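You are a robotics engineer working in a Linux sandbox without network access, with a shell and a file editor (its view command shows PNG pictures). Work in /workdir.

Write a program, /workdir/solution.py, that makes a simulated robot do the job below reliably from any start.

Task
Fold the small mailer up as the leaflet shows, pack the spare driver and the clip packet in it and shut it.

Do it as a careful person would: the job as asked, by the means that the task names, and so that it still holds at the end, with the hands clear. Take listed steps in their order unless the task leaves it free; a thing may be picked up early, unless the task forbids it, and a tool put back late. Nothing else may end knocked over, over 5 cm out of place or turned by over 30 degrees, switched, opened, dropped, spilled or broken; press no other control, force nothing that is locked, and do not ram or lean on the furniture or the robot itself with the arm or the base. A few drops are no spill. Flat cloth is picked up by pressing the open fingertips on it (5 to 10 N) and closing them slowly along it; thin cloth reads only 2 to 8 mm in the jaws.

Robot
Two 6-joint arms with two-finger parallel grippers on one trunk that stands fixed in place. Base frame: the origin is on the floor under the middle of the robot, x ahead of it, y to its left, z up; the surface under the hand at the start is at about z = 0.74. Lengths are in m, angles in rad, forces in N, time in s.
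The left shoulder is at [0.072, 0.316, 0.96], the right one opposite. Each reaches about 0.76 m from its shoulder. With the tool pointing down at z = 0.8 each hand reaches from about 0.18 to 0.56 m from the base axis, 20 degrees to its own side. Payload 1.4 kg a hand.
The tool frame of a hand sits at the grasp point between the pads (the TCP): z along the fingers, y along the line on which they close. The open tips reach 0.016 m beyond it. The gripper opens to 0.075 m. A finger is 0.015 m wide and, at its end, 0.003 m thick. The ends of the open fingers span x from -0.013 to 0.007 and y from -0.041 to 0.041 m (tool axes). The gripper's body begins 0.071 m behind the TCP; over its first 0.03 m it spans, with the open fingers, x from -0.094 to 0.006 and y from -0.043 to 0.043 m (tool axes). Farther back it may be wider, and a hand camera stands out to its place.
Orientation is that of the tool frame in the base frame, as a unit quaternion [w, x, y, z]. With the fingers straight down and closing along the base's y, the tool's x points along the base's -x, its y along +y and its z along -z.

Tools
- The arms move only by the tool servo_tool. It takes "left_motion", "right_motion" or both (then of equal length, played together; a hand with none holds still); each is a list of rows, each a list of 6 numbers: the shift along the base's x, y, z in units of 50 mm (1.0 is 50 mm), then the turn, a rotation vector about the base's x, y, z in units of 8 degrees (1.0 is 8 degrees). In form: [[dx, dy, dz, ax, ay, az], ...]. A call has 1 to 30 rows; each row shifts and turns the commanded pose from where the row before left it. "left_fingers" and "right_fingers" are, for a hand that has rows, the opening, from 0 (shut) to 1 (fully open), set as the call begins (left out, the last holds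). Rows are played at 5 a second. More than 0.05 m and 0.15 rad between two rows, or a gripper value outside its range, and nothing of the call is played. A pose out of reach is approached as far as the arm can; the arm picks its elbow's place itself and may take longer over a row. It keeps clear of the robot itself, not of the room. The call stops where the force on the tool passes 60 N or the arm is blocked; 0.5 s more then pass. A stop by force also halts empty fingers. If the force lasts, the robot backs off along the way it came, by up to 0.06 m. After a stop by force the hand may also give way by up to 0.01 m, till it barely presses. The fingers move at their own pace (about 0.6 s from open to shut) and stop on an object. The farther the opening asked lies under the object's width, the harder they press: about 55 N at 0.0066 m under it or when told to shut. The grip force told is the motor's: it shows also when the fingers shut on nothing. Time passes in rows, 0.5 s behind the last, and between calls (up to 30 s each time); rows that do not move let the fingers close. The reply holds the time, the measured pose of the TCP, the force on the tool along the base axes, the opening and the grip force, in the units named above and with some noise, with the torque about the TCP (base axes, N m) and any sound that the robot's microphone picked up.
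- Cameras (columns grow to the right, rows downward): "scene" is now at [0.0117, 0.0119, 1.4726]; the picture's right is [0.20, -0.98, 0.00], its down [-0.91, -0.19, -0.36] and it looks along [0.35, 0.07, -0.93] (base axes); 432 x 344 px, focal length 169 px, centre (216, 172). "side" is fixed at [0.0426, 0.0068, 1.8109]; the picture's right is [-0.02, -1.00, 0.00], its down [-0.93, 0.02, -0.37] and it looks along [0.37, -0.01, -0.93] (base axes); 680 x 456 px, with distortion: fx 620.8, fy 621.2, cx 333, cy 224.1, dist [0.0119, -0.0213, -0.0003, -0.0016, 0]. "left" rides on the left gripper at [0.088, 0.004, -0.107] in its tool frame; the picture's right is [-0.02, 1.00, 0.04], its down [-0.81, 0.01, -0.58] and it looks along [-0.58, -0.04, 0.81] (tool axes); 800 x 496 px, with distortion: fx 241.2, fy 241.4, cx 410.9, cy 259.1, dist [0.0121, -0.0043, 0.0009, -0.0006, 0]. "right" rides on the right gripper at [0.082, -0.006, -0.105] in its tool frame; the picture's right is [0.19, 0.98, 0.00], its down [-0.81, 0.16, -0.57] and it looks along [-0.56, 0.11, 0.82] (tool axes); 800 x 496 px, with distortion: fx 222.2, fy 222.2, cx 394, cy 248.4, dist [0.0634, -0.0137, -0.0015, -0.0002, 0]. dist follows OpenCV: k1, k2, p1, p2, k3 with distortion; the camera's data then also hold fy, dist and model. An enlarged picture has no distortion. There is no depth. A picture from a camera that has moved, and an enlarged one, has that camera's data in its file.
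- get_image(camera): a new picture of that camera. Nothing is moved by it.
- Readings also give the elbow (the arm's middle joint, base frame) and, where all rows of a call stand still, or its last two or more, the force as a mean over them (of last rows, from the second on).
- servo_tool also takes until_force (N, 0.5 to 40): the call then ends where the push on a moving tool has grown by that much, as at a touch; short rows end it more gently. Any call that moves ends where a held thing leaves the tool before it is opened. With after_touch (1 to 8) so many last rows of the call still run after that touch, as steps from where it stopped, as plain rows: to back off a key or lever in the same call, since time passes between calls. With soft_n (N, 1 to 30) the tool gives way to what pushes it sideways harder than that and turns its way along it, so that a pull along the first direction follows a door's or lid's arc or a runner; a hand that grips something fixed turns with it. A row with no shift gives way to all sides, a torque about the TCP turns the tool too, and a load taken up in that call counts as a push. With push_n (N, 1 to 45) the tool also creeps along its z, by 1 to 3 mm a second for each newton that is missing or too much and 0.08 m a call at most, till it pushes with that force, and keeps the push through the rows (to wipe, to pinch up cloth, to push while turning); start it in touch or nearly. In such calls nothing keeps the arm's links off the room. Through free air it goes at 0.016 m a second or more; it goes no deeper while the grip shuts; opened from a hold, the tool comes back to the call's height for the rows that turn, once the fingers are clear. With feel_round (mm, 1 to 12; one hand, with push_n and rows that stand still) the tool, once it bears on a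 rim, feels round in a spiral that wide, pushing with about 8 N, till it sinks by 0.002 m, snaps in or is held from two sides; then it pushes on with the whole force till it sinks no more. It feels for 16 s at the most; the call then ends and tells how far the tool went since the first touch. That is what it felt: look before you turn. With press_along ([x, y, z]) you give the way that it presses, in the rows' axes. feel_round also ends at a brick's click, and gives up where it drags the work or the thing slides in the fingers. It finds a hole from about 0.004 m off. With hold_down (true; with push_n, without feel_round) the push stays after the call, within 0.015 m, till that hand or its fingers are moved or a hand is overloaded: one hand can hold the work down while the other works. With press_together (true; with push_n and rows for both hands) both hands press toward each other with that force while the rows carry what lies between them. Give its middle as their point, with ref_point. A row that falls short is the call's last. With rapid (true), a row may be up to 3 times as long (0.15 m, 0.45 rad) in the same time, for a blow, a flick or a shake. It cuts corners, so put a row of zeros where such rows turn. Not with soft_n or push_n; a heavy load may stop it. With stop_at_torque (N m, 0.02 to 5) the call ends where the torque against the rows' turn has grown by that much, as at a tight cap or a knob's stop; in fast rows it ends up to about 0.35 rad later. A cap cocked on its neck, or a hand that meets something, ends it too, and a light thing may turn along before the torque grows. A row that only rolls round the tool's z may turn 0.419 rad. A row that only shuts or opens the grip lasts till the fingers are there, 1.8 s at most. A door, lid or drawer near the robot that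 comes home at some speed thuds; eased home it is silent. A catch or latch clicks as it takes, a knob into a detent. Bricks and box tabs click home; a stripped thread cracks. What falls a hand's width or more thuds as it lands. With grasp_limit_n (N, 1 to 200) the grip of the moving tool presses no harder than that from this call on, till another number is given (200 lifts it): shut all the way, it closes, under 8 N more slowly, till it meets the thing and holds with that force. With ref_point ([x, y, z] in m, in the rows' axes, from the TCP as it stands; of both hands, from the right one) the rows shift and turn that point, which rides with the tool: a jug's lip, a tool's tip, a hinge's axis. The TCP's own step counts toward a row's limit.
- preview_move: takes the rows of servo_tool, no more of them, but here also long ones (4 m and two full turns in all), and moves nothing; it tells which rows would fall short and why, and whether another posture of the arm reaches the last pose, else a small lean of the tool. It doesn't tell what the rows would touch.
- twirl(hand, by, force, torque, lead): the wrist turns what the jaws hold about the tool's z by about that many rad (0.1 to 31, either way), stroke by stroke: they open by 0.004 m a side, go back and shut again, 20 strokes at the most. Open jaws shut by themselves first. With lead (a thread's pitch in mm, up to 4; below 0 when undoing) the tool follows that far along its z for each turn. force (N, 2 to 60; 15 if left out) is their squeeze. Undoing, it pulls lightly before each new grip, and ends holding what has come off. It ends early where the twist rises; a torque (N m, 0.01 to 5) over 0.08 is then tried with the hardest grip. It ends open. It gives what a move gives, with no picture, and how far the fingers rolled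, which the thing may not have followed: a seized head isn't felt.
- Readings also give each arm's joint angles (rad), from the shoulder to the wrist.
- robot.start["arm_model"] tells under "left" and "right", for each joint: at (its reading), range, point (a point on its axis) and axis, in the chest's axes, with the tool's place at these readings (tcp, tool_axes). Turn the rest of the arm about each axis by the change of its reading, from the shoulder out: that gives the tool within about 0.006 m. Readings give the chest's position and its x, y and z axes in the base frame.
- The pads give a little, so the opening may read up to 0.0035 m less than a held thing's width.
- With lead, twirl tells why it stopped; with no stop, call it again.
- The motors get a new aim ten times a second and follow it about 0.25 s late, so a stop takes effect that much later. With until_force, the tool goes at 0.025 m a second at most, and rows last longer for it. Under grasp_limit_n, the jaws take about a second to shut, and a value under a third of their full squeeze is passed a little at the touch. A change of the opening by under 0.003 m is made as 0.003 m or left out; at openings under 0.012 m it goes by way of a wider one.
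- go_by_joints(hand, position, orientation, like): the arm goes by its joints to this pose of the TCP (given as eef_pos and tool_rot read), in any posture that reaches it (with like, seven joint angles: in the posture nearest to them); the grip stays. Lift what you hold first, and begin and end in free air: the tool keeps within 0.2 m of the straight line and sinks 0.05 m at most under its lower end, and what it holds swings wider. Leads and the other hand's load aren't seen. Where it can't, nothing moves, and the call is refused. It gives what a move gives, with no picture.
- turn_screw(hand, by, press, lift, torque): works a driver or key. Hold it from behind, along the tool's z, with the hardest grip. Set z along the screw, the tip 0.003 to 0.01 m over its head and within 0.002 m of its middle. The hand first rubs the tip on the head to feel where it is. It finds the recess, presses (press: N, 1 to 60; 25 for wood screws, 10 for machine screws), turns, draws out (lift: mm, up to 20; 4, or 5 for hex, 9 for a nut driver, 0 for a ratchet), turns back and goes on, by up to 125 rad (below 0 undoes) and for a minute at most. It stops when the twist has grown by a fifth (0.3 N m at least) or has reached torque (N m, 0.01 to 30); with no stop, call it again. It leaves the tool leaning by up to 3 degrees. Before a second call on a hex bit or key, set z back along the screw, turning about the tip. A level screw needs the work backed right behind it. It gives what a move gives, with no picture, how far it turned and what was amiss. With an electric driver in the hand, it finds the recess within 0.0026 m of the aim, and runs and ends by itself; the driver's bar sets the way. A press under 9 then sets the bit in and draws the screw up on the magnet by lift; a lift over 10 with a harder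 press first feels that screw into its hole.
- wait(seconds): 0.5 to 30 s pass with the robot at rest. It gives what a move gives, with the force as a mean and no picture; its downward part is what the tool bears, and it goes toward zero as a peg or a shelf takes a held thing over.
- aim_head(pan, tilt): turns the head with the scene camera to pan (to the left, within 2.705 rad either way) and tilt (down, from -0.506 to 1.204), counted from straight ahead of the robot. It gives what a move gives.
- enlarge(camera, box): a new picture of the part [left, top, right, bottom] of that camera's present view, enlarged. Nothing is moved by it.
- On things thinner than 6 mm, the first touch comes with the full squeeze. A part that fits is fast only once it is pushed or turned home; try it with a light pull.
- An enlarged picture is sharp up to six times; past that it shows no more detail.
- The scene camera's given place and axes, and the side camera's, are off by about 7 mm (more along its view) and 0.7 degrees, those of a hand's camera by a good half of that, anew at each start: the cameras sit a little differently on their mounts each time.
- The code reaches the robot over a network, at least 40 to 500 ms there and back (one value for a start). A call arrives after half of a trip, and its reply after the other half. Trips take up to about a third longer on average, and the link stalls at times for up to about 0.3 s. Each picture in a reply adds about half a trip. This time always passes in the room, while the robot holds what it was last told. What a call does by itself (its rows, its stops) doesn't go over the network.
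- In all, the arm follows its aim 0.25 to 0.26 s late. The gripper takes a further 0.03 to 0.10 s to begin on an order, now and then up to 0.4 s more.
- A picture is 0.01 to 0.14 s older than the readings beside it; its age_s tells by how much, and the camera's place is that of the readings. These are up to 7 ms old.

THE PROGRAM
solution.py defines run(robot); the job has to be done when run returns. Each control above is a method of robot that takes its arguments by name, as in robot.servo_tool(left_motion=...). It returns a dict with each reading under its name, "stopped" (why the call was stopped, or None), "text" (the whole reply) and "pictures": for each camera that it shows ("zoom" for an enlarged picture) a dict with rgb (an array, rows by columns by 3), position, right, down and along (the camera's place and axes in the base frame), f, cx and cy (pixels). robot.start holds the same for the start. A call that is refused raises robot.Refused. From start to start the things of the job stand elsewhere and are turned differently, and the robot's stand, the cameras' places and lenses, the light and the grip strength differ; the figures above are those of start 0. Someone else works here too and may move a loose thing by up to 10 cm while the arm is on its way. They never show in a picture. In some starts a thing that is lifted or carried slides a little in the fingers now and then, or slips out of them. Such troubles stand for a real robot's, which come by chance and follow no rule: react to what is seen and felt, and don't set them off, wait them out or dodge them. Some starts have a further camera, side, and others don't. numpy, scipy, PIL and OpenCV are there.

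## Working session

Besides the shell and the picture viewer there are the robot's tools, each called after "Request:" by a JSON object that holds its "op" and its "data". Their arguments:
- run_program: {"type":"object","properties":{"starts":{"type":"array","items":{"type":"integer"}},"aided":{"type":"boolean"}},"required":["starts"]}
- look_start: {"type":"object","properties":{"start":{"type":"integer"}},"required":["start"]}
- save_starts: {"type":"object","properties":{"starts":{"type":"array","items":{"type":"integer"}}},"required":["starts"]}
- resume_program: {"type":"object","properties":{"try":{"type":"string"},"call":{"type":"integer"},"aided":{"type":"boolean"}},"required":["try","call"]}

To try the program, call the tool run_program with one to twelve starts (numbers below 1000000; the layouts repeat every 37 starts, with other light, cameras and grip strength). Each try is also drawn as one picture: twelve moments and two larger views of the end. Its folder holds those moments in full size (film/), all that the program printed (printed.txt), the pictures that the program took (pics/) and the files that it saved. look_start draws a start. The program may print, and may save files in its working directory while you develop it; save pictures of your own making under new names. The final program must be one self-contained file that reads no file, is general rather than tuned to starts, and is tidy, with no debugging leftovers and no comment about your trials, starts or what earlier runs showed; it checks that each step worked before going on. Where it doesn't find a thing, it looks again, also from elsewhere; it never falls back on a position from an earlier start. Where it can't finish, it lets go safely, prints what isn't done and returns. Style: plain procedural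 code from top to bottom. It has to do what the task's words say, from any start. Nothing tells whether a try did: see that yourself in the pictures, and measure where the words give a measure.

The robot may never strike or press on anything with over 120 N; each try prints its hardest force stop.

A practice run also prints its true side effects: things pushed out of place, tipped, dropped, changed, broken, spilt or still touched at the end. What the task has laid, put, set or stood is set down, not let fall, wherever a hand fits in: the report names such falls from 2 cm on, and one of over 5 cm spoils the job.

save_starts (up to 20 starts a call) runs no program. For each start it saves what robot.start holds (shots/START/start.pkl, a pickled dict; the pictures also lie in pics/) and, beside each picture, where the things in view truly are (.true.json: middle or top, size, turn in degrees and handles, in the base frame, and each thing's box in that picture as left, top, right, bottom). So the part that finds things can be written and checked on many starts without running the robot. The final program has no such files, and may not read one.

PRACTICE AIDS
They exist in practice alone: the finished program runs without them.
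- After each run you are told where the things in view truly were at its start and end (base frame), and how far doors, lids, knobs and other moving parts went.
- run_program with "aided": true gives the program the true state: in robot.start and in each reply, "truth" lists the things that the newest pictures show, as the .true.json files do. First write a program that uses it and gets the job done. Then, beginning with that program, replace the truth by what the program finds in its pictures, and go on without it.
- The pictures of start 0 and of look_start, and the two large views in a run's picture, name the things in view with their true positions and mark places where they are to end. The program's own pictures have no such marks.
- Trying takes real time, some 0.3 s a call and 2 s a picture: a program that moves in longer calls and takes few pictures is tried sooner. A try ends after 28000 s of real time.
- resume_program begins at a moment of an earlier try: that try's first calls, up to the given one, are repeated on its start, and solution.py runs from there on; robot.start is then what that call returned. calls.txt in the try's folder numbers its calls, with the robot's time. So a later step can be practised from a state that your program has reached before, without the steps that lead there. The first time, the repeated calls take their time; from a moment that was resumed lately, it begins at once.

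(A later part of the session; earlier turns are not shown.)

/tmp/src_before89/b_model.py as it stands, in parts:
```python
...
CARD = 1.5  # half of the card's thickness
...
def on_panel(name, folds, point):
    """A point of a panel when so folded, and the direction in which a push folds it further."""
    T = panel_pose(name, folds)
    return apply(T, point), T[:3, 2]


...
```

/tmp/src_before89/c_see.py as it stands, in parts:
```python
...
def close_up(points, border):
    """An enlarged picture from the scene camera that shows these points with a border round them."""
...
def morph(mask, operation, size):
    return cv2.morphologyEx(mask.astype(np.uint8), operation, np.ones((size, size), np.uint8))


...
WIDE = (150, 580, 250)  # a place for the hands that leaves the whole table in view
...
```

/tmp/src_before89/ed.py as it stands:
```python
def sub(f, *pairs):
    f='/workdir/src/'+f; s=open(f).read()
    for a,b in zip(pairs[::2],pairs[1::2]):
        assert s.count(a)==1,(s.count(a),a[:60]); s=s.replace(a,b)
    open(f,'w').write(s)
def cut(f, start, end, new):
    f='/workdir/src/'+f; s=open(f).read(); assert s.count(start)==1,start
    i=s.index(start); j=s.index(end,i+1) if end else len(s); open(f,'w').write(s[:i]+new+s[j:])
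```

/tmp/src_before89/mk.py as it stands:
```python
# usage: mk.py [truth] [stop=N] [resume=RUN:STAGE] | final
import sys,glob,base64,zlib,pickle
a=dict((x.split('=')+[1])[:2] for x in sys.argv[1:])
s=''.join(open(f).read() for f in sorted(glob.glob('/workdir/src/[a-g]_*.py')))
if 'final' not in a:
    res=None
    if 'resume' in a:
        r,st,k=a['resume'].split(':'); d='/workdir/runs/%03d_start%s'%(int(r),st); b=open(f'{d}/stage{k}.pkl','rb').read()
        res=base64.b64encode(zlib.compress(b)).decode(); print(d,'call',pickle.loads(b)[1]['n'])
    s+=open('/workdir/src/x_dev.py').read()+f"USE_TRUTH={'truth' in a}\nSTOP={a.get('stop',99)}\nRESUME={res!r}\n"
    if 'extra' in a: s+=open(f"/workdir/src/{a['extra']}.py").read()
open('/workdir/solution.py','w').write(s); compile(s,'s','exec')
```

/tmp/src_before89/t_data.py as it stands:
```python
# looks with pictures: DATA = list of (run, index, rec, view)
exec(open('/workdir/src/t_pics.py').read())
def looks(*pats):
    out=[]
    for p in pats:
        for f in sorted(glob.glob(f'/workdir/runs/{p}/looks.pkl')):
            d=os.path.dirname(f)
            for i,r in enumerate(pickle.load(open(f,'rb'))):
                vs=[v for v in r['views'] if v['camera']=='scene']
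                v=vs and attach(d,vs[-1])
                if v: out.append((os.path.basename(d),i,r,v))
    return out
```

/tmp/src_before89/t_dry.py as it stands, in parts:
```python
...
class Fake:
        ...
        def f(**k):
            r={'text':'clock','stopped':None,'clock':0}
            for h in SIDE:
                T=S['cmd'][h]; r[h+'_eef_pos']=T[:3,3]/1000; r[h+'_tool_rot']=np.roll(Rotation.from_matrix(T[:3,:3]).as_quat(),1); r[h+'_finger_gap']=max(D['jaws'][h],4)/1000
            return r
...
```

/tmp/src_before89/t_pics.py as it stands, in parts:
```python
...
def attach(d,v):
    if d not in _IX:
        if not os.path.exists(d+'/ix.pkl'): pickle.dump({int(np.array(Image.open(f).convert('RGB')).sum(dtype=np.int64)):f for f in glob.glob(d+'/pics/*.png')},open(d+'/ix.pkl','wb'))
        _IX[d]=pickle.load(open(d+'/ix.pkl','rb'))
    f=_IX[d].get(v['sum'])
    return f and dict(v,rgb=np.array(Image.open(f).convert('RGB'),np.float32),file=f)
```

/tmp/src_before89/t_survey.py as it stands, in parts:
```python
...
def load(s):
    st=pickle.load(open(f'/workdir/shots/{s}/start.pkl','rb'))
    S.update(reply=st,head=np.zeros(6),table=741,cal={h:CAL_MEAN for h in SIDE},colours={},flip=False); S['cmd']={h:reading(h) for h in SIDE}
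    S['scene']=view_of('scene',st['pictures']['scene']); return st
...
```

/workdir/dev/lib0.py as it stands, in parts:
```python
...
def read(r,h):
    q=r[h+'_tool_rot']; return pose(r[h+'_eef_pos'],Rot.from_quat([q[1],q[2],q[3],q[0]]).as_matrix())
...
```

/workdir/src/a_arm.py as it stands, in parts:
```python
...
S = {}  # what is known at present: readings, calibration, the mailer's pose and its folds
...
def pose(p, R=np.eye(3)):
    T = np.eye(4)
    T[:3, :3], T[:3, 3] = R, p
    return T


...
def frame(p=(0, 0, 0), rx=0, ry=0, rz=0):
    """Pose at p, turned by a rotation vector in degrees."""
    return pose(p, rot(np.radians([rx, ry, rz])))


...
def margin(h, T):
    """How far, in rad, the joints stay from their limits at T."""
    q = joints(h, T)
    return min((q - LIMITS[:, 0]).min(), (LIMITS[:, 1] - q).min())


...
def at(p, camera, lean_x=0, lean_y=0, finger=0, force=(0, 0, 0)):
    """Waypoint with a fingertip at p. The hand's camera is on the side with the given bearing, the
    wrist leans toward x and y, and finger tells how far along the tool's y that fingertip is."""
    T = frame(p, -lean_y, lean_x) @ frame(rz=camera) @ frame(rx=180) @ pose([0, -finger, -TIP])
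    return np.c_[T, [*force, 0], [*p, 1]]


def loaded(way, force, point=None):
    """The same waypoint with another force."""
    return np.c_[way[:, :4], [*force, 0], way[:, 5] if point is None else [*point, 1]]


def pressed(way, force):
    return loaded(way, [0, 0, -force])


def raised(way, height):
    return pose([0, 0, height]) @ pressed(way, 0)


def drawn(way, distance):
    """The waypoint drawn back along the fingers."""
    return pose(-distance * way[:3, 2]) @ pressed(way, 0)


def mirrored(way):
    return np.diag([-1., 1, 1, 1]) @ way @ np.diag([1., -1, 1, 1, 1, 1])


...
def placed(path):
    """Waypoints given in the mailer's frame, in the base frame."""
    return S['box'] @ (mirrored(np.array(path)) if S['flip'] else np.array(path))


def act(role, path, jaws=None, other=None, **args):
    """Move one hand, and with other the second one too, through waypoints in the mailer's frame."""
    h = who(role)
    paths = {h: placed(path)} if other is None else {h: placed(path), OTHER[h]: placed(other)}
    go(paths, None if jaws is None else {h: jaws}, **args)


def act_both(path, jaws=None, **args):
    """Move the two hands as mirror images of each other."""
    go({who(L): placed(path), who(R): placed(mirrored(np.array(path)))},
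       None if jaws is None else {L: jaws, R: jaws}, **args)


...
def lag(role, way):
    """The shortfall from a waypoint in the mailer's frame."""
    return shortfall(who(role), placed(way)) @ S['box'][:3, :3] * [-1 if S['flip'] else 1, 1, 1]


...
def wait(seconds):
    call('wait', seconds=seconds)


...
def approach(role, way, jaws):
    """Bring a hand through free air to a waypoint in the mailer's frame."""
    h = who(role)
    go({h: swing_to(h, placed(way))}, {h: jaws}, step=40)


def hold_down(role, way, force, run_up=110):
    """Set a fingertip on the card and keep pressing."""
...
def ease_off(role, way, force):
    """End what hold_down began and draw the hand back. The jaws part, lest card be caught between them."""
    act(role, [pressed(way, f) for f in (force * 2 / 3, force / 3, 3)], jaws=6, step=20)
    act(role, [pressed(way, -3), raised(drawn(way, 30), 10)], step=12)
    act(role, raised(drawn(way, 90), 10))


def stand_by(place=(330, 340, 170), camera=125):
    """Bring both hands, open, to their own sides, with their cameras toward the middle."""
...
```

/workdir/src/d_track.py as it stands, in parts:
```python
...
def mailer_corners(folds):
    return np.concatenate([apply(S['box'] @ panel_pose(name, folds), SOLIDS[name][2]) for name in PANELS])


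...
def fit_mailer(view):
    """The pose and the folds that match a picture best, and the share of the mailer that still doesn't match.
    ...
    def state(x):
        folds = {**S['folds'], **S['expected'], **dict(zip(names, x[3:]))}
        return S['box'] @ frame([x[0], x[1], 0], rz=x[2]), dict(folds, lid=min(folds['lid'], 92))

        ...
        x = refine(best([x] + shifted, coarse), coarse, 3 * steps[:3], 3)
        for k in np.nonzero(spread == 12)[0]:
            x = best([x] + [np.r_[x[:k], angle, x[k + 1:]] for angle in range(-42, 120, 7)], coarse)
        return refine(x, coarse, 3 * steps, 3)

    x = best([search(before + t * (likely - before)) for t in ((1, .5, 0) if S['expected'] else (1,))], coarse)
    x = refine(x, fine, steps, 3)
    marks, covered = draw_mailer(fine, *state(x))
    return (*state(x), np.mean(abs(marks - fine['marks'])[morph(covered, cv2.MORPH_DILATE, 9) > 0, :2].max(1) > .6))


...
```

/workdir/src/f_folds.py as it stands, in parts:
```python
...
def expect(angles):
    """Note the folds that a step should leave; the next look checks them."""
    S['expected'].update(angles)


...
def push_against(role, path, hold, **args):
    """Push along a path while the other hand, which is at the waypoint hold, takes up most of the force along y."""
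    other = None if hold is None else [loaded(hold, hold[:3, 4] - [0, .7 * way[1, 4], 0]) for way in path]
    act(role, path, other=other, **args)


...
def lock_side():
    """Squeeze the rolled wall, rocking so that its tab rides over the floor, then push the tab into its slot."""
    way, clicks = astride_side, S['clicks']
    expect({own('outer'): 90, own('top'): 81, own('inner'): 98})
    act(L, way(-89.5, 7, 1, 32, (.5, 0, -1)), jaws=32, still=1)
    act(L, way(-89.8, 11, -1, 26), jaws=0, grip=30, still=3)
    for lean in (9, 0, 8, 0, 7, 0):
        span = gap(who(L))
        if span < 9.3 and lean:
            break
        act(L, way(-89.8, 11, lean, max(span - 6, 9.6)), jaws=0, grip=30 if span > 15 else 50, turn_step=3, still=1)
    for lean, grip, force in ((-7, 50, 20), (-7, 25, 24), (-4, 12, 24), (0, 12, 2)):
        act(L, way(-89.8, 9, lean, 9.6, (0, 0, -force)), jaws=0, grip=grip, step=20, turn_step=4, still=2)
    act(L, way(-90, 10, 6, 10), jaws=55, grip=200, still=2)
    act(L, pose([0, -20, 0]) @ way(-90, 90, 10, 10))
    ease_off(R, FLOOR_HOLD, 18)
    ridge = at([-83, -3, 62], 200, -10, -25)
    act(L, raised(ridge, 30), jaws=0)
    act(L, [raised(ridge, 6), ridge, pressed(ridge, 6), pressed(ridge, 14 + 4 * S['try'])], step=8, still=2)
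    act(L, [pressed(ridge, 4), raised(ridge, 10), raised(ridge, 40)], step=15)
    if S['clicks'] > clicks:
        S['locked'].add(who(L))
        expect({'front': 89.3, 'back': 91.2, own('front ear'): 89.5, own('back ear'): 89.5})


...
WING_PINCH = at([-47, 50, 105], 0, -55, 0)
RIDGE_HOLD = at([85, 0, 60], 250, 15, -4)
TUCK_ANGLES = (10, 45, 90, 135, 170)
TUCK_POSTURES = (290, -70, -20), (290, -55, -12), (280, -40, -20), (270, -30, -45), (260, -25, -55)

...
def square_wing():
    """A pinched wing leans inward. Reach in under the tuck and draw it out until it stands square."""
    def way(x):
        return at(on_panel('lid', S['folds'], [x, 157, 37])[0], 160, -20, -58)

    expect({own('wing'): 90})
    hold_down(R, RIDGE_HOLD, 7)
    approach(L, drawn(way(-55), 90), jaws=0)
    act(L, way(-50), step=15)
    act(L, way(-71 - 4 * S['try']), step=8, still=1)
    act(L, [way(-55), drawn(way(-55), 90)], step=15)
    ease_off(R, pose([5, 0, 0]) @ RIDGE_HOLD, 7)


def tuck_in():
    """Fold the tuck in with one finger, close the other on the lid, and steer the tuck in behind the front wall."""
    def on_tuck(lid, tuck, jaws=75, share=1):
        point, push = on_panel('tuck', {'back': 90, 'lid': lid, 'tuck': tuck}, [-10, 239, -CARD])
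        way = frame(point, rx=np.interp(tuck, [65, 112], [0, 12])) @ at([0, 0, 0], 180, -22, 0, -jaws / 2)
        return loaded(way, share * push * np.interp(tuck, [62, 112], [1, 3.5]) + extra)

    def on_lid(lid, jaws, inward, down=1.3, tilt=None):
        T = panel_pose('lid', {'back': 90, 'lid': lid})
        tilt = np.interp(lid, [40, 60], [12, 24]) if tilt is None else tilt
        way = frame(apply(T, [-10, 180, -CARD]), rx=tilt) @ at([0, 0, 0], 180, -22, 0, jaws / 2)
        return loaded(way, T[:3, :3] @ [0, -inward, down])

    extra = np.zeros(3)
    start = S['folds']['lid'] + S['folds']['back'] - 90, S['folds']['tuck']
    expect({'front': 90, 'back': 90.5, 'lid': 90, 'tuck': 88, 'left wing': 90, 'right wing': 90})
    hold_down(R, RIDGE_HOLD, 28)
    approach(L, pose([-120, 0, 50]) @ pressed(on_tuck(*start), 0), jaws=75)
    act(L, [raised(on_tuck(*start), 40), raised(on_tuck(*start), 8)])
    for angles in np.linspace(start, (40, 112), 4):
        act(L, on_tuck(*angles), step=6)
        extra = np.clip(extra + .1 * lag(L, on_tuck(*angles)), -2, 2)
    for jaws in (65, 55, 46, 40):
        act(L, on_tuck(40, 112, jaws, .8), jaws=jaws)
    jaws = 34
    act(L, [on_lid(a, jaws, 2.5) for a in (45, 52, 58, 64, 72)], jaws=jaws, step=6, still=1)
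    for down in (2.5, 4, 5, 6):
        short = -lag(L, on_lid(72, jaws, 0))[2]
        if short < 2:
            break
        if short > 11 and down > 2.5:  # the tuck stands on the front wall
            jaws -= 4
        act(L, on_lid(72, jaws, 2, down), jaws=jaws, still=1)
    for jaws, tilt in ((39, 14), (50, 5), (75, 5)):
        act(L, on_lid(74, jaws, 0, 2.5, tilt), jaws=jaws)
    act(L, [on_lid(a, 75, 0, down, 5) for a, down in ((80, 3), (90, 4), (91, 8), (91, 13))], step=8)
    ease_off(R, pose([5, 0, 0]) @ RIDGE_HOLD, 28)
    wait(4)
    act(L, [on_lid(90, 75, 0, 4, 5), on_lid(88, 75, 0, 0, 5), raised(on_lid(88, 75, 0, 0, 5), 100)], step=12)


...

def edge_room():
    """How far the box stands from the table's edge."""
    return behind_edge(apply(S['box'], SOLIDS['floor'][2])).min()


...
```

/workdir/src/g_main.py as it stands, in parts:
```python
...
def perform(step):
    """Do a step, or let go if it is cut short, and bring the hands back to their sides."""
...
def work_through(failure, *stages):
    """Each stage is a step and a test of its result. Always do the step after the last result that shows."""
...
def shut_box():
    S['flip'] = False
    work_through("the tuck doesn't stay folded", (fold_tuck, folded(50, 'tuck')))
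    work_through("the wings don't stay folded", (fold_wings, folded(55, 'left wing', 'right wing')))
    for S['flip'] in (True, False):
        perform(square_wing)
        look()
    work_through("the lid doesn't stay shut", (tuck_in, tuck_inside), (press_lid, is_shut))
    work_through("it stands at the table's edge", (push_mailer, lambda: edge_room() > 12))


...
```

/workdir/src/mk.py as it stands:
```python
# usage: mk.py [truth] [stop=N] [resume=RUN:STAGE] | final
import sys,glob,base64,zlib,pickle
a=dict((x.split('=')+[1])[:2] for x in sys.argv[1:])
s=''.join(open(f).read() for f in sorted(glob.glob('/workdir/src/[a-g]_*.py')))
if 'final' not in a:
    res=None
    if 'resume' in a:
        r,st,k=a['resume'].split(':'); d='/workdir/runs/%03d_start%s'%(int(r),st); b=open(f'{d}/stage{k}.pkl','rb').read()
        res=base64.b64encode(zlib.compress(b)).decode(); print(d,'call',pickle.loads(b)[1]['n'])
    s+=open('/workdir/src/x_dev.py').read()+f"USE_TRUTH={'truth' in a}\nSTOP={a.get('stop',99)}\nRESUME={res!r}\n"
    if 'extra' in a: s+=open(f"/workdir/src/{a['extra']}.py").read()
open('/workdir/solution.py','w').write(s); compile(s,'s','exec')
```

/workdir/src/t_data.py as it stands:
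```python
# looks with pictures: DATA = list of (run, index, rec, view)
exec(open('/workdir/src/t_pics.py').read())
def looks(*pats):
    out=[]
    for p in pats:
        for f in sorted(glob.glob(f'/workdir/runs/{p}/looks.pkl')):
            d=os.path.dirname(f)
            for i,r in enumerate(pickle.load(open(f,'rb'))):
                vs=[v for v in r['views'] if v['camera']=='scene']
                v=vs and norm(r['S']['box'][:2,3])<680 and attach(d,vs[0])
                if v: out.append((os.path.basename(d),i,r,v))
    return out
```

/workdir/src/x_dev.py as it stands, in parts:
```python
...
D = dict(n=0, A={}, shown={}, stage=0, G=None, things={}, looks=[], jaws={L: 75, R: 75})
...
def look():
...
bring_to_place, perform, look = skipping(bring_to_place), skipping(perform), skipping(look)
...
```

```bash
cd /workdir && cat > /tmp/e.py <<'E'
exec(open('/workdir/src/ed.py').read())
sub('f_folds.py',"way(-71 - 4 * S['try'])","way(-68.5)",
"""        short = -lag(L, on_lid(72, jaws, 0))[2]
        if short < 2:
            break
        if short > 11 and down > 2.5:  # the tuck stands on the front wall
            jaws -= 4
        act(L, on_lid(72, jaws, 2, down), jaws=jaws, still=1)
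""","""        if not 2 < too_high() < 24:
            break
        if too_high() > 11 and down > 2.5:  # the tuck stands on the front wall
            jaws -= 4
        act(L, on_lid(72, jaws, 2, down), jaws=jaws, still=1)
    if too_high() > 11:
        raise InterruptedError('the lid is stuck')
""",
"""    extra = np.zeros(3)
    start =""","""    def too_high():
        return -lag(L, on_lid(72, jaws, 0))[2]

    if S['try'] and S['folds']['lid'] < 36:
        nudge_wings()
    extra = np.zeros(3)
    start =""",
"def tuck_in():",'''def nudge_wings():
    """Push the wings in a little, lest they catch on the side walls."""
    way = at(on_panel('lid', S['folds'], [-80 + 2 * S['try'], 168, 33])[0], 0, -55, 0)
    approach(L, drawn(way, 90), jaws=0)
    approach(R, mirrored(drawn(way, 90)), jaws=0)
    act_both([drawn(way, 20), way], step=10, still=1)
    act_both(drawn(way, 110))


def tuck_in():''')
sub('g_main.py',"edge_room() > 12","edge_room() > 0")
E
python3 /tmp/e.py; grep -h "has been moved\|come down" runs/0[78]*/log.txt | wc -l; ls -d runs/0[78]* | wc -l
cat > src/y2.py <<'E'

_shut = shut_box
def shut_box():
    _shut(); S['edge'] = (S['box'][0, 3] - 45, 0)
    work_through("it stands at the table's edge", (push_mailer, lambda: edge_room() > 0))
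    S['try'] = 0; perform(press_lid); look()
E
python3 src/mk.py; python3 src/t_dry.py 380 0 "S['folds'].update(lid=25,tuck=70); S['try']=1; perform(tuck_in); look(); perform(push_mailer)" 2>&1 | tail -4 | cut -c1-140; python3 src/mk.py resume=89:22:12 extra=y2
```

```text
7
54
tuck_in approach+3 {'REACH left': -1, 'BODY left': 4}
tuck_in let_go+9 {'REACH left': 0, 'BODY left': 4}
tuck_in let_go+9 {'BODY left': 20}
/workdir/runs/089_start22 call 567
```

```bash
cd /workdir && python3 src/mk.py; for e in 200 380; do python3 src/t_dry.py $e -90 "S['folds'].update({k:90 for k in PANELS},lid=25,tuck=70); S['flip']=False; S['try']=1; perform(tuck_in); look(); perform(push_mailer)" 2>&1 | tail -6 | cut -c1-120; done; python3 src/mk.py resume=89:22:12 extra=y2; grep "has been moved\|come down" runs/0[78]*/log.txt | cut -c6-100
```

```text
push_mailer push_mailer+4 {'BODY left': -18}
/workdir/runs/089_start22 call 567
074_start25/log.txt:! CUT 486 <lambda> the spare driver has been moved
074_start25/log.txt:! CUT 500 <lambda> the spare driver has been moved
074_start25/log.txt:! CUT 514 <lambda> the spare driver has been moved
074_start25/log.txt:! CUT 528 <lambda> the spare driver has been moved
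074_start25/log.txt:! CUT 542 <lambda> the spare driver has been moved
074_start25/log.txt:! CUT 556 <lambda> the spare driver has been moved
089_start69/log.txt:! CUT 416 <lambda> a finger has come down on the spare driver
```

Request:
{"op": "resume_program", "data": {"try": "089_start22", "call": 567, "aided": true}}

```text
start 22: the program ran to its end; ended at 1331 s after 106 calls; force stops 0; side effects: none; picture: runs/090_start22/film.png
truly, at the start (base frame, m): small mailer middle [0.309, 0.252, 0.735], turned -129.0 degrees; spare driver middle [0.242, 0.45, 0.742], turned -38.0 degrees; small mailer inside top [0.312, 0.25, 0.736], turned -129.0 degrees; clip packet middle [0.574, -0.064, 0.74], turned 6.0 degrees; small mailer front wall middle [0.247, 0.303, 0.735], turned to 0.0 degrees (shut 90.0, open 0.0); small mailer left front ear middle [0.315, 0.385, 0.735], turned to -0.0 degrees (shut 90.0, open 0.0); small mailer right front ear middle [0.18, 0.218, 0.735], turned to -0.0 degrees (shut 90.0, open 0.0); small mailer left outer wall middle [0.383, 0.344, 0.735], turned to -0.0 degrees (shut 90.0, open 0.0); small mailer right outer wall middle [0.235, 0.161, 0.735], turned to -0.0 degrees (shut 90.0, open 0.0); small mailer left wall top middle [0.403, 0.369, 0.735], turned to -0.0 degrees (shut 90.0, open 0.0); small mailer back wall middle [0.372, 0.202, 0.735], turned to -0.0 degrees (shut 90.0, open 0.0); small mailer right wall top middle [0.215, 0.136, 0.735], turned to -0.0 degrees (shut 90.0, open 0.0); small mailer left back ear middle [0.438, 0.286, 0.735], turned to 0.0 degrees (shut 90.0, open 0.0); small mailer left inner wall middle [0.423, 0.393, 0.735], turned to -0.0 degrees (shut 90.0, open 0.0);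 small mailer right back ear middle [0.303, 0.119, 0.735], turned to 0.0 degrees (shut 90.0, open 0.0); small mailer right inner wall middle [0.195, 0.111, 0.735], turned to -0.0 degrees (shut 90.0, open 0.0)
truly, at the end (base frame, m): small mailer middle [0.415, 0.002, 0.735], turned -89.0 degrees; spare driver middle [0.433, -0.002, 0.745], turned -89.0 degrees; small mailer inside top [0.419, 0.002, 0.736], turned -89.0 degrees; clip packet middle [0.431, 0.004, 0.761], turned 91.0 degrees; small mailer left wall top middle [0.414, 0.087, 0.793], turned to 82.9 degrees (shut 90.0, open 0.0); small mailer right wall top middle [0.417, -0.084, 0.793], turned to 87.9 degrees (shut 90.0, open 0.0); small mailer left front ear middle [0.385, 0.086, 0.762], turned to 89.4 degrees (shut 90.0, open 0.0); small mailer left outer wall middle [0.414, 0.09, 0.764], turned to 89.6 degrees (shut 90.0, open 0.0); small mailer right front ear middle [0.387, -0.084, 0.762], turned to 89.4 degrees (shut 90.0, open 0.0); small mailer left inner wall middle [0.414, 0.083, 0.765], turned to 96.3 degrees (shut 90.0, open 0.0); small mailer left lid wing middle [0.415, 0.079, 0.769], turned to 90.2 degrees (shut 90.0, open 0.0); small mailer right outer wall middle [0.417, -0.087, 0.764], turned to 89.5 degrees (shut 90.0, open 0.0); small mailer left back ear middle [0.442, 0.087, 0.762], turned to 89.5 degrees (shut 90.0, open 0.0); small mailer right inner wall middle [0.417, -0.08, 0.765], turned to 91.4 degrees (shut 90.0, open 0.0); small mailer right lid wing middle [0.418, -0.075, 0.769], turned to 90.8 degrees (shut 90.0, open 0.0); small mailer right back ear middle [0.445, -0.083, 0.762], turned to 89.5 degrees (shut 90.0, open 0.0)
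truly, parts that move: small mailer front wall turns from 90 (shut) to 0 (open) degrees: 0 at the start, -0.1 to 153.7 on the way, 89.2 at the end; small mailer left front ear turns from 90 (shut) to 0 (open) degrees: -0 at the start, -50.3 to 155.7 on the way, 89.4 at the end; small mailer right front ear turns from 90 (shut) to 0 (open) degrees: -0 at the start, -54.8 to 154 on the way, 89.4 at the end; small mailer left outer wall turns from 90 (shut) to 0 (open) degrees: -0 at the start, -0.1 to 90.4 on the way, 89.6 at the end; small mailer right outer wall turns from 90 (shut) to 0 (open) degrees: -0 at the start, -0.1 to 90.4 on the way, 89.5 at the end; small mailer left wall top turns from 90 (shut) to 0 (open) degrees: -0 at the start, -0 to 99 on the way, 82.9 at the end; small mailer back wall turns from 90 (shut) to 0 (open) degrees: -0 at the start, -0 to 160.1 on the way, 91.2 at the end; small mailer right wall top turns from 90 (shut) to 0 (open) degrees: -0 at the start, -0 to 97.8 on the way, 87.9 at the end
```

```bash
cd /workdir && grep -E "^[=!>#]|nudge_wings\+[56]|let_go.*=|push_mailer\+|press_lid\+" runs/090_start22/log.txt | sed -E 's/ [LR](top|inner)=\S+//g' | cut -c1-170
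```

```text
# stage 12 call 568 t=1107
> 568 tuck_in  
! CUT 583 tuck_in the lid is stuck
. 584 let_go+9 l(-20 -7 111)e(-2 -0 -3)F(1 1 -1)g72.5 box(-0 -2 1 0) tuck=69
. 585 let_go+9 r(93 -6 76)e(2 -1 0)F(1 -1 -0)g5.9 box(-0 -2 1 0)
= 593 tuck_in moved(-0 -2 1) lid=28
> 593 tuck_in  1
. 596 nudge_wings+5 l(-79 -5 97)e(-1 0 3)F(0 0 0)g0.0 r(79 -4 98)e(1 2 4)F(0 0 -0)g0.0 Lwing=90 Rwing=91
. 597 nudge_wings+6 l(-168 -7 154)e(0 -1 -3)F(0 2 -2)g0.0 r(168 -6 155)e(0 -1 -2)F(0 2 -2)g0.0
= 625 tuck_in moved(0 -0 0) lid=91 tuck=88 Lwing=89
# stage 13 call 625 t=1224
# stage 14 call 625 t=1224
> 625 push_mailer  
! TEXT 627 push_mailer+4 left hand out of reach, approached as far as the arm can: row 4 (row 4: the arm would meet the robot's body; short by 0.003 m and 0.0 rad)
. 627 push_mailer+4 l(-1 -85 67)e(-1 -63 42)F(1 0 1)g74.7
! CUT 627 push_mailer a pose is out of reach
= 637 push_mailer moved(-0 -0 -0)
> 637 push_mailer  1
! TEXT 639 push_mailer+4 left hand out of reach, approached as far as the arm can: row 4 (row 4: the arm would meet the robot's body; short by 0.007 m and 0.0 rad)
. 639 push_mailer+4 l(-0 -86 66)e(-0 -63 41)F(0 0 2)g74.7
! CUT 639 push_mailer a pose is out of reach
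= 649 push_mailer moved(-0 0 0)
> 649 push_mailer  2
! TEXT 651 push_mailer+4 left hand out of reach, approached as far as the arm can: row 4 (row 4: the arm would meet the robot's body; short by 0.007 m and 0.0 rad)
. 651 push_mailer+4 l(0 -86 68)e(0 -63 43)F(-0 -0 0)g74.7
! CUT 651 push_mailer a pose is out of reach
= 661 push_mailer moved(0 0 0)
> 661 push_mailer  3
! TEXT 663 push_mailer+4 left hand out of reach, approached as far as the arm can: row 4 (row 4: the arm would meet the robot's body; short by 0.005 m and 0.0 rad)
. 663 push_mailer+4 l(0 -85 65)e(0 -62 40)F(0 -0 1)g74.7
! CUT 663 push_mailer a pose is out of reach
= 673 push_mailer moved(-0 -0 -0)
! st recent call last):
# end 673 t=1331 real 195 cpu 18
```

```bash
cd /workdir && python3 - <<'E'
exec(open('/workdir/src/ed.py').read())
s=open('src/f_folds.py').read(); s=s[:s.index('\n\ndef edge_room')]; open('src/f_folds.py','w').write(s)
sub('g_main.py',"""    work_through("it stands at the table's edge", (push_mailer, lambda: edge_room() > 0))\n""","")
E
cat > src/y2.py <<'E'

_wt = work_through
def work_through(f, *st):
    if 'shut' in f:
        D['step'] = 'x'; D['stage'] = 12; stand_by(); expect({'lid': 90, 'tuck': 88, 'left wing': 90, 'right wing': 90}); look(); _wt(f, *st)
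        S['try'] = 0; perform(press_lid); look()
    else: _wt(f, *st)
E
python3 src/mk.py resume=88:69:12 extra=y2
```

```text
/workdir/runs/088_start69 call 541
```

Request:
{"op": "resume_program", "data": {"try": "088_start69", "call": 571, "aided": true}}

```text
start 69: the program ran to its end; ended at 1308 s after 68 calls; force stops 2, the hardest at 248 N; side effects: none; picture: runs/091_start69/film.png
truly, at the start (base frame, m): small mailer middle [0.373, -0.055, 0.74], turned -32.0 degrees; spare driver middle [0.244, 0.314, 0.748], turned 162.0 degrees; small mailer inside top [0.375, -0.051, 0.742], turned -32.0 degrees; clip packet middle [0.496, -0.361, 0.747], turned -90.0 degrees; small mailer left inner wall middle [0.22, 0.042, 0.74], turned to -0.0 degrees (shut 90.0, open 0.0); small mailer left wall top middle [0.247, 0.025, 0.74], turned to -0.0 degrees (shut 90.0, open 0.0); small mailer left back ear middle [0.325, 0.069, 0.74], turned to 0.0 degrees (shut 90.0, open 0.0); small mailer left outer wall middle [0.274, 0.008, 0.74], turned to -0.0 degrees (shut 90.0, open 0.0); small mailer left lid wing middle [0.376, 0.133, 0.74], turned to 0.0 degrees (shut 90.0, open 0.0); small mailer left front ear middle [0.24, -0.064, 0.74], turned to -0.0 degrees (shut 90.0, open 0.0); small mailer back wall middle [0.416, 0.013, 0.74], turned to -0.0 degrees (shut 90.0, open 0.0); small mailer lid middle [0.458, 0.08, 0.74], turned to -0.0 degrees (shut 90.0, open 0.0); small mailer front wall middle [0.33, -0.123, 0.74], turned to 0.0 degrees (shut 90.0, open 0.0); small mailer tuck flap middle [0.499, 0.143, 0.74], turned to -0.0 degrees (shut 90.0, open 0.0); small mailer right back ear middle [0.506, -0.046, 0.74], turned to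 0.0 degrees (shut 90.0, open 0.0); small mailer right lid wing middle [0.541, 0.028, 0.74], turned to 0.0 degrees (shut 90.0, open 0.0)
truly, at the end (base frame, m): small mailer middle [0.471, -0.038, 0.74], turned -120.0 degrees; spare driver middle [0.466, -0.068, 0.751], turned -117.0 degrees; small mailer inside top [0.474, -0.04, 0.742], turned -120.0 degrees; clip packet middle [0.457, -0.08, 0.769], turned 64.0 degrees; small mailer right wall top middle [0.428, -0.111, 0.798], turned to 86.7 degrees (shut 90.0, open 0.0); small mailer right lid wing middle [0.43, -0.104, 0.812], turned to 88.3 degrees (shut 90.0, open 0.0); small mailer right outer wall middle [0.426, -0.114, 0.769], turned to 89.5 degrees (shut 90.0, open 0.0); small mailer right back ear middle [0.452, -0.126, 0.768], turned to 89.4 degrees (shut 90.0, open 0.0); small mailer right inner wall middle [0.43, -0.108, 0.77], turned to 92.6 degrees (shut 90.0, open 0.0); small mailer right front ear middle [0.403, -0.097, 0.767], turned to 89.4 degrees (shut 90.0, open 0.0); small mailer lid middle [0.48, -0.043, 0.828], turned to 52.4 degrees (shut 90.0, open 0.0); small mailer tuck flap middle [0.428, -0.012, 0.844], turned to 69.8 degrees (shut 90.0, open 0.0); small mailer back wall middle [0.515, -0.064, 0.769], turned to 90.6 degrees (shut 90.0, open 0.0); small mailer left front ear middle [0.489, 0.05, 0.767], turned to 89.5 degrees (shut 90.0, open 0.0); small mailer front wall middle [0.427, -0.012, 0.769], turned to 90.7 degrees (shut 90.0, open 0.0); small mailer left lid wing middle [0.508, 0.03, 0.812], turned to 88.8 degrees (shut 90.0, open 0.0)
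truly, parts that move: small mailer left inner wall turns from 90 (shut) to 0 (open) degrees: -0 at the start, -0 to 111.2 on the way, 94.7 at the end; small mailer left wall top turns from 90 (shut) to 0 (open) degrees: -0 at the start, -0 to 98.7 on the way, 84.6 at the end; small mailer left back ear turns from 90 (shut) to 0 (open) degrees: 0 at the start, -54.5 to 148.5 on the way, 89.4 at the end; small mailer left outer wall turns from 90 (shut) to 0 (open) degrees: -0 at the start, -0.1 to 90.4 on the way, 89.5 at the end; small mailer left lid wing turns from 90 (shut) to 0 (open) degrees: 0 at the start, -2.8 to 172 on the way, 88.8 at the end; small mailer left front ear turns from 90 (shut) to 0 (open) degrees: -0 at the start, -56 to 153.1 on the way, 89.5 at the end; small mailer back wall turns from 90 (shut) to 0 (open) degrees: -0 at the start, -0 to 155.9 on the way, 90.6 at the end; small mailer lid turns from 90 (shut) to 0 (open) degrees: -0 at the start, -4 to 86.5 on the way, 52.4 at the end
```

```bash
cd /workdir && grep -E "^[=!>#]|hold_down\+[89]|tuck_in\+|press_lid\+" runs/091_start69/log.txt | sed -E 's/ [LR](top|inner)=\S+//g' | cut -c1-130 | head -34
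```

```text
= 544 x moved(1 10 -7) lid=51/24 tuck=61/67 Lwing=90 Rwing=92
# stage 13 call 544 t=1160
> 544 tuck_in  
. 548 hold_down+8 r(98 -4 54)e(12 -3 -6)F(2 3 28)g0.0 box(5 -0 -1 11)
. 550 tuck_in+23 l(-3 -56 121)e(7 -1 5)F(1 1 3)g74.9 box(21 -1 -0 25) lid=73 Rwing=89
. 551 tuck_in+25 l(1 -54 120)e(11 2 12)F(1 -0 6)g74.9 box(25 -1 -0 27) lid=78
! TEXT 552 tuck_in+25 stopped in row 3 (right hand): the force on the tool passed its limit at 248 N (the readings are from after 
. 552 tuck_in+25 l(-7 -54 107)e(3 -6 -0)F(2 4 -0)g74.9 box(13 3 -2 0) lid=52 tuck=70
! CUT 552 tuck_in stopped in row 3 (right hand): the force on the tool passed its limit at 248 N (the readings are fro
= 562 tuck_in moved(14 3 -2) tuck=67/70
> 562 tuck_in  1
. 566 hold_down+8 r(94 -5 54)e(10 -6 -6)F(1 3 28)g0.0 box(3 0 -0 7)
. 568 tuck_in+23 l(-8 -56 120)e(2 -1 8)F(2 2 1)g74.9 box(10 -0 0 15) lid=60 tuck=73
. 569 tuck_in+25 l(-6 -53 113)e(4 2 8)F(1 -1 2)g74.9 box(14 -0 0 19) lid=64 tuck=89 Rwing=88
. 570 tuck_in+25 l(-7 -50 109)e(3 -3 3)F(1 -1 4)g74.9 box(14 -0 -0 19) tuck=96
. 571 tuck_in+25 l(-8 -49 107)e(2 -12 1)F(1 -0 4)g74.9 box(14 0 -0 19)
. 572 tuck_in+25 l(-14 -26 110)e(-4 2 1)F(1 -3 4)g74.9 box(17 17 -12 20)
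! TEXT 573 tuck_in+28 stopped in row 1 (right hand): the force on the tool passed its limit at 133 N (the readings are from after 
. 573 tuck_in+28 l(-12 -8 110)e(-2 20 1)F(-1 -0 -0)g65.0 box(21 36 -22 0) lid=52 tuck=70
! CUT 573 tuck_in stopped in row 1 (right hand): the force on the tool passed its limit at 133 N (the readings are fro
= 589 tuck_in moved(-19 371 106) err [-332.5   56.1 -128.1] tilt 0 lid=41/52 tuck=86/70 Lwing=55/89 Rwing=-16/88 views 5
> 589 tuck_in  2
! CUT 589 tuck_in a pose is out of reach
= 599 tuck_in moved(-1 -1 0) err [-332.    57.4 -128.7] tilt 0 lid=40/52 tuck=88/70 Lwing=56/89 Rwing=-16/88
> 599 tuck_in  3
! CUT 599 tuck_in a pose is out of reach
= 609 tuck_in moved(3 -4 -2) err [-337.1   47.3 -126.3] tilt 0 lid=39/52 tuck=94/70 Lwing=53/89 Rwing=-38/88
! ^^^^^^^^^^^^^^^^^^^^^^^^^^^^^^^^^^^^^^^^^^^
# end 609 t=1308 real 142 cpu 44
```

```bash
cd /workdir; cat > /tmp/e.py <<'E'
exec(open('/workdir/src/ed.py').read())
s=open('src/d_track.py').read(); s=s[:s.index("    return (*state(x), np.mean")]+'''    wrong = abs(marks - fine['marks'])[morph(covered, cv2.MORPH_DILATE, 9) > 0, :2].max(1) > .6
    missing = cv2.dilate(fine['marks'], np.ones((3, 3)))[..., ::3][marks[..., ::3] > .9] < .3  # brown card and ink
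    return (*state(x), max(wrong.mean(), np.r_[missing, 1].mean() - .4))


def look():
    """See where the mailer is and how its creases stand. If it isn't where it should be, look farther round."""
    def fit(border):
        corners = np.r_[mailer_corners(S['folds']), mailer_corners({**S['folds'], **S['expected']})]
        return fit_mailer(close_up(corners, border))

    known = S['box']
    for attempt, border in enumerate((50, 50, 130, 210, 290)):
        S['box'], folds, misfit = fit(border)
        if border > 50 or norm(S['box'][:3, 3] - known[:3, 3]) > 30:
            S['box'], folds, misfit = fit(50)
        if misfit < .08 + .04 * len(S['locked']) + .03 * attempt:
            S.update(folds=folds, expected={})
            return
        S['box'] = known
        stand_by(WIDE, 180)
    raise RuntimeError("it can't be made out any more")
'''
open('src/d_track.py','w').write(s.replace("max(wrong.mean(), np.r_[missing, 1].mean() - .4)","np.r_[missing, 1].mean()"))
open('/tmp/d_new.py','w').write(s)
E
python3 /tmp/e.py; ST='tuck_in|fold_wings|roll' TH=30 python3 src/t_track.py n '089_*' 088_start3 088_start42 '087_*' | cut -c1-70 | awk '{printf "%s %s %s; ", $2,$3,$NF}'; cat > /tmp/v.py <<'E'
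exec(open('/workdir/src/t_data.py').read())
for d in ('/workdir/runs/088_start3','/workdir/runs/091_start69'):
    r=pickle.load(open(d+'/looks.pkl','rb'))[-1]; S.update(r['S']); print('leaflet',fit_mailer(attach(d,r['views'][0]))[2])
st,d=pickle.load(open('/workdir/runs/088_start69/stage12.pkl','rb')); S.update(st)
class Rb: start=pickle.load(open(glob.glob('/workdir/shots/*/start.pkl')[0],'rb'))
S['robot']=Rb; S['reply']=Rb.start
for x,yaw in ((410,-90),(458,-90),(480,-80),(480,-100)):
    S['box']=frame([x,0,S['table']],rz=yaw); o=[]
    for c,lx,ly in ((270,55,8),(280,55,4),(290,55,4),(280,62,4),(290,62,0),(280,48,4)):
        w=placed(at([20,62,42],c,lx,ly)); o.append(f"{margin(R,w[:,:4]):.2f}/{margin(R,(pose([25,-80,60])@w)[:,:4]):.2f}")
    print(x,yaw,o)
print(at([20,62,42],280,55,4)[:3,:3]*10)
E
python3 /tmp/v.py; cp /tmp/d_new.py src/d_track.py; sed -n '/^def check/,/^[a-zA-Z]/p' src/t_dry.py | head -30; grep -n "PARTS\|HAND *=" src/t_dry.py | head -3
```

```text
087_start2 tuck_in 0.19; rms [0.3 3.7; leaflet 0.11479418557261242
leaflet 0.3361038961038961
410 -90 ['0.57/0.33', '0.60/0.52', '0.60/0.53', '0.48/0.45', '0.51/0.46', '0.72/0.47']
458 -90 ['0.13/-0.16', '0.44/-0.16', '0.46/-0.16', '0.47/-0.16', '0.50/0.34', '0.33/-0.16']
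480 -80 ['-0.16/-0.16', '-0.16/-0.16', '-0.16/-0.16', '-0.16/-0.16', '-0.16/-0.16', '-0.16/-0.16']
480 -100 ['0.55/-0.08', '0.64/0.36', '0.65/0.37', '0.53/0.47', '0.58/0.50', '0.59/0.19']
[[ 1.3 -5.6 -8.2]
 [-9.9 -1.4 -0.6]
 [-0.8  8.2 -5.7]]
def check(paths):
    who_=caller(); W={h:np.reshape(p,(-1,4,6)) for h,p in paths.items()}; bad={}
    def note(k,v,lim):
        if v<min(lim,bad.get(k,1e9)): bad[k]=round(v)
    for i in range(max(map(len,W.values()))):
        now={h:w[min(i,len(w)-1)] for h,w in W.items()}
        for h,w in now.items():
            C=command(h,w); note('REACH '+h,100*min(margin(h,C),margin(h,w)),2); c,r=balls(h,C,D['jaws'][h]); note('LEAD',-norm(C[:3,3]-w[:3,3]),-125)
            note('BODY '+h,(np.hypot(np.maximum(c[:,0]-150,0),np.maximum(c[:,2]-850,0))-r).min(),20); note('CMD',arm_gap({**NOM,h:C}),-5)
        for t in (.2,.4,.6,.8,1):
            P={h:pose(NOM[h][:3,3]*(1-t)+t*w[:3,3],rot(t*rotvec(w[:3,:3]@NOM[h][:3,:3].T))@NOM[h][:3,:3]) for h,w in now.items()}
            note('ARMS',arm_gap({**NOM,**P}),0)
            for h in P:
                after=who_.startswith(('stand_by','ease_off')); d,k=clearance(h,P[h],D['jaws'][h],{**S['folds'],**S['expected']} if after else D['before'])
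                if after or who_.startswith(('approach','hold_down','pack','put_down','grip_lid','carry_m')): note(f'HIT {h} {k}',d,-2.5)
        NOM.update({h:w[:,:4] for h,w in now.items()})
    if bad: print(D['step'],who_,bad)
class Fake:
```

```bash
cd /workdir && cat > /tmp/e.py <<'E'
exec(open('/workdir/src/ed.py').read())
sub('d_track.py',"""    missing = cv2.dilate(fine['marks'], np.ones((3, 3)))[..., ::3][marks[..., ::3] > .9] < .3  # brown card and ink
""","","max(wrong.mean(), np.r_[missing, 1].mean() - .4)","wrong.mean()","(50, 50, 130, 210, 290)","(50, 50, 110, 170)",
"""        if border > 50 or norm(S['box'][:3, 3] - known[:3, 3]) > 30:
""","""        moved = norm(S['box'][:3, 3] - known[:3, 3])
        if border > 50 or moved > 30:
""","+ .03 * attempt:","+ .04 * attempt and moved < 180:")
sub('f_folds.py',"RIDGE_HOLD = at([85, 0, 60], 250, 15, -4)\n","RIDGE_HOLD = at([85, 0, 60], 250, 15, -4)\nBACKSTOP = at([15, 61, 49], 290, 62, 0)\n",
"[-10, 239, -CARD]","[20, 239, -CARD]","[-10, 180, -CARD]","[20, 180, -CARD]",
'''steer the tuck in behind the front wall."""''','''steer the tuck in behind the front wall.
    The other hand lies behind the box, so that it doesn't slide away."""''',
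"    hold_down(R, RIDGE_HOLD, 28)\n","""    approach(R, pose([0, -30, 0]) @ drawn(BACKSTOP, 140), jaws=0)
    act(R, [pose([0, 6, 0]) @ drawn(BACKSTOP, d) for d in (110, 0)] + [BACKSTOP], step=20)
""",
"act(L, on_tuck(*angles), step=6)","push_against(L, [on_tuck(*angles)], BACKSTOP, step=6)",
"act(L, on_tuck(40, 112, jaws, .8), jaws=jaws)","push_against(L, [on_tuck(40, 112, jaws, .8)], BACKSTOP, jaws=jaws)",
"act(L, [on_lid(a, jaws, 2.5) for a in (45, 52, 58, 64, 72)], jaws","push_against(L, [on_lid(a, jaws, 2.5) for a in (45, 52, 58, 64, 72)], BACKSTOP, jaws",
"""    ease_off(R, pose([5, 0, 0]) @ RIDGE_HOLD, 28)
    wait(4)""","""    act(R, [pose([0, 6, 0]) @ drawn(BACKSTOP, d) for d in (0, 130)], step=20)
    wait(6)""",
"[raised(ridge, 6), ridge, pressed(ridge, 6), pressed(ridge, 14 + 4 * S['try'])]","[raised(ridge, 6)] + [loaded(ridge, [f / 10, 0, -f]) for f in (0, 6, 14 + S['try'])]")
E
python3 /tmp/e.py; cat > /tmp/v.py <<'E'
exec(open('/workdir/src/t_data.py').read())
d='/workdir/runs/091_start69'
r=[r for r in pickle.load(open(d+'/looks.pkl','rb')) if len(r['views'])>1][0]; S.update(r['S']); b,f,m=fit_mailer(attach(d,r['views'][0])); print((inv(r['B'])@b)[:2,3],(inv(S['box'])@r['B'])[:2,3],f['lid'],f['tuck'],m)
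E
python3 /tmp/v.py; python3 src/mk.py; sed -i "s/'grip_lid','carry_m')/'grip_lid','carry_m','tuck_in+23')/" src/t_dry.py; for e in 200 385; do python3 src/t_dry.py $e -90 "S['folds'].update({k:90 for k in PANELS},lid=25,tuck=70); S['flip']=False; S['try']=0; perform(tuck_in)" 2>&1 | tail -6 | cut -c1-120; done; python3 src/mk.py resume=88:69:12 extra=y2
```

```text
[ 0.5 -0.4] [21.1 36.6] 52.39500679130881 70.47550074270244 0.020320695978506546
tuck_in tuck_in+25 {'REACH left': -16}
/workdir/runs/088_start69 call 541
```

```bash
cd /workdir && cat > /tmp/e.py <<'E'
exec(open('/workdir/src/ed.py').read())
sub('f_folds.py',"[20, 239, -CARD]","[16, 239, -CARD]","[20, 180, -CARD]","[16, 180, -CARD]","at([15, 61, 49]","at([10, 61, 49]",
"[raised(on_tuck(*start), 40), raised(on_tuck(*start), 8)]","[pose([-40, 0, 0]) @ raised(on_tuck(*start), 30), raised(on_tuck(*start), 8)]")
E
python3 /tmp/e.py; python3 src/mk.py; for m in "0,0,0" "0,15,0" "10,10,6" "10,10,-6" "0,-60,0"; do echo $m; python3 src/t_dry.py 385 -90 "S['folds'].update({k:90 for k in PANELS},lid=25,tuck=66); a=($m); S['box']=S['box']@frame([*a[:2],0],rz=a[2]); S['flip']=False; S['try']=0; perform(tuck_in)" 2>&1 | head -3 | cut -c1-120; done; python3 src/mk.py resume=88:69:12 extra=y2; sed -n '/^def joints/,/^def posture/p' src/a_arm.py | head -40
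```

```text
0,0,0
0,15,0
tuck_in tuck_in+25 {'REACH left': -16}
tuck_in push_against+3 {'REACH left': -12}
10,10,6
tuck_in tuck_in+23 {'REACH right': -16}
tuck_in tuck_in+25 {'REACH left': -9}
tuck_in tuck_in+44 {'REACH right': -16}
10,10,-6
tuck_in tuck_in+25 {'REACH left': -16}
tuck_in push_against+3 {'REACH left': -16}
0,-60,0
/workdir/runs/088_start69 call 541
def joints(h, T):
    """The joint angles that bring the TCP to T."""
    w = apply(T, -WRIST) - [60, 300 * SIDE[h], 960]
    swing = np.arctan2(w[1], w[0])
    tool = rot([0, 0, -swing]) @ T[:3, :3]
    pitch = np.arctan2(tool[0, 2], tool[2, 2]) % (2 * np.pi)
    r, z = np.hypot(w[0], w[1]) - 20 - 74 * np.sin(pitch), w[2] - 74 * np.cos(pitch)
    bend = np.arccos(np.clip((r * r + z * z - 264 ** 2 - 252.3 ** 2) / (2 * 264 * 252.3), -1, 1))
    lift = np.arctan2(r, z) - np.arctan2(252.3 * np.sin(bend), 264 + 252.3 * np.cos(bend))
    return np.array([swing, lift, bend + .2402, pitch - lift - bend - .2402,
                     -np.arcsin(np.clip(tool[1, 2], -1, 1)), np.arctan2(tool[1, 0], tool[1, 1])])


def margin(h, T):
    """How far, in rad, the joints stay from their limits at T."""
    q = joints(h, T)
    return min((q - LIMITS[:, 0]).min(), (LIMITS[:, 1] - q).min())


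def posture(h, T):
```

Request:
{"op": "resume_program", "data": {"try": "088_start69", "call": 571, "aided": true}}

```text
start 69: the program ran to its end; ended at 1371 s after 92 calls; force stops 0; side effects: none; picture: runs/092_start69/film.png
truly, at the start (base frame, m): small mailer middle [0.373, -0.055, 0.74], turned -32.0 degrees; spare driver middle [0.244, 0.314, 0.748], turned 162.0 degrees; small mailer inside top [0.375, -0.051, 0.742], turned -32.0 degrees; clip packet middle [0.496, -0.361, 0.747], turned -90.0 degrees; small mailer left inner wall middle [0.22, 0.042, 0.74], turned to -0.0 degrees (shut 90.0, open 0.0); small mailer left wall top middle [0.247, 0.025, 0.74], turned to -0.0 degrees (shut 90.0, open 0.0); small mailer left back ear middle [0.325, 0.069, 0.74], turned to 0.0 degrees (shut 90.0, open 0.0); small mailer left outer wall middle [0.274, 0.008, 0.74], turned to -0.0 degrees (shut 90.0, open 0.0); small mailer left lid wing middle [0.376, 0.133, 0.74], turned to 0.0 degrees (shut 90.0, open 0.0); small mailer left front ear middle [0.24, -0.064, 0.74], turned to -0.0 degrees (shut 90.0, open 0.0); small mailer back wall middle [0.416, 0.013, 0.74], turned to -0.0 degrees (shut 90.0, open 0.0); small mailer lid middle [0.458, 0.08, 0.74], turned to -0.0 degrees (shut 90.0, open 0.0); small mailer front wall middle [0.33, -0.123, 0.74], turned to 0.0 degrees (shut 90.0, open 0.0); small mailer tuck flap middle [0.499, 0.143, 0.74], turned to -0.0 degrees (shut 90.0, open 0.0); small mailer right back ear middle [0.506, -0.046, 0.74], turned to 0.0 degrees (shut 90.0, open 0.0); small mailer right lid wing middle [0.541, 0.028, 0.74], turned to 0.0 degrees (shut 90.0, open 0.0)
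truly, at the end (base frame, m): small mailer middle [0.401, 0.003, 0.74], turned -104.0 degrees; spare driver middle [0.418, -0.003, 0.751], turned -102.0 degrees; clip packet middle [0.416, -0.002, 0.769], turned 79.0 degrees; small mailer right wall top middle [0.381, -0.08, 0.798], turned to 86.2 degrees (shut 90.0, open 0.0); small mailer right lid wing middle [0.38, -0.07, 0.81], turned to 91.7 degrees (shut 90.0, open 0.0); small mailer left lid wing middle [0.417, 0.079, 0.81], turned to 88.8 degrees (shut 90.0, open 0.0); small mailer left wall top middle [0.421, 0.086, 0.799], turned to 84.6 degrees (shut 90.0, open 0.0); small mailer right outer wall middle [0.38, -0.083, 0.769], turned to 89.5 degrees (shut 90.0, open 0.0); small mailer right inner wall middle [0.381, -0.076, 0.77], turned to 93.0 degrees (shut 90.0, open 0.0); small mailer right front ear middle [0.353, -0.073, 0.767], turned to 89.5 degrees (shut 90.0, open 0.0); small mailer left outer wall middle [0.422, 0.089, 0.769], turned to 89.5 degrees (shut 90.0, open 0.0); small mailer tuck flap middle [0.348, 0.016, 0.847], turned to 56.1 degrees (shut 90.0, open 0.0); small mailer lid middle [0.41, 0.001, 0.827], turned to 53.3 degrees (shut 90.0, open 0.0); small mailer front wall middle [0.351, 0.015, 0.769], turned to 90.8 degrees (shut 90.0, open 0.0); small mailer back wall middle [0.45, -0.009, 0.769], turned to 91.1 degrees (shut 90.0, open 0.0)
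truly, parts that move: small mailer left inner wall turns from 90 (shut) to 0 (open) degrees: -0 at the start, -0 to 94.7 on the way, 94.7 at the end; small mailer left wall top turns from 90 (shut) to 0 (open) degrees: -0 at the start, -0 to 84.6 on the way, 84.6 at the end; small mailer left back ear turns from 90 (shut) to 0 (open) degrees: 0 at the start, 0 to 0 on the way, 0 at the end; small mailer left outer wall turns from 90 (shut) to 0 (open) degrees: -0 at the start, -0 to 89.6 on the way, 89.5 at the end; small mailer left lid wing turns from 90 (shut) to 0 (open) degrees: 0 at the start, 0 to 88.8 on the way, 88.8 at the end; small mailer left front ear turns from 90 (shut) to 0 (open) degrees: -0 at the start, -0 to -0 on the way, -0 at the end; small mailer back wall turns from 90 (shut) to 0 (open) degrees: -0 at the start, -0 to 91.3 on the way, 91.1 at the end; small mailer lid turns from 90 (shut) to 0 (open) degrees: -0 at the start, -0 to 86.6 on the way, 53.3 at the end
```

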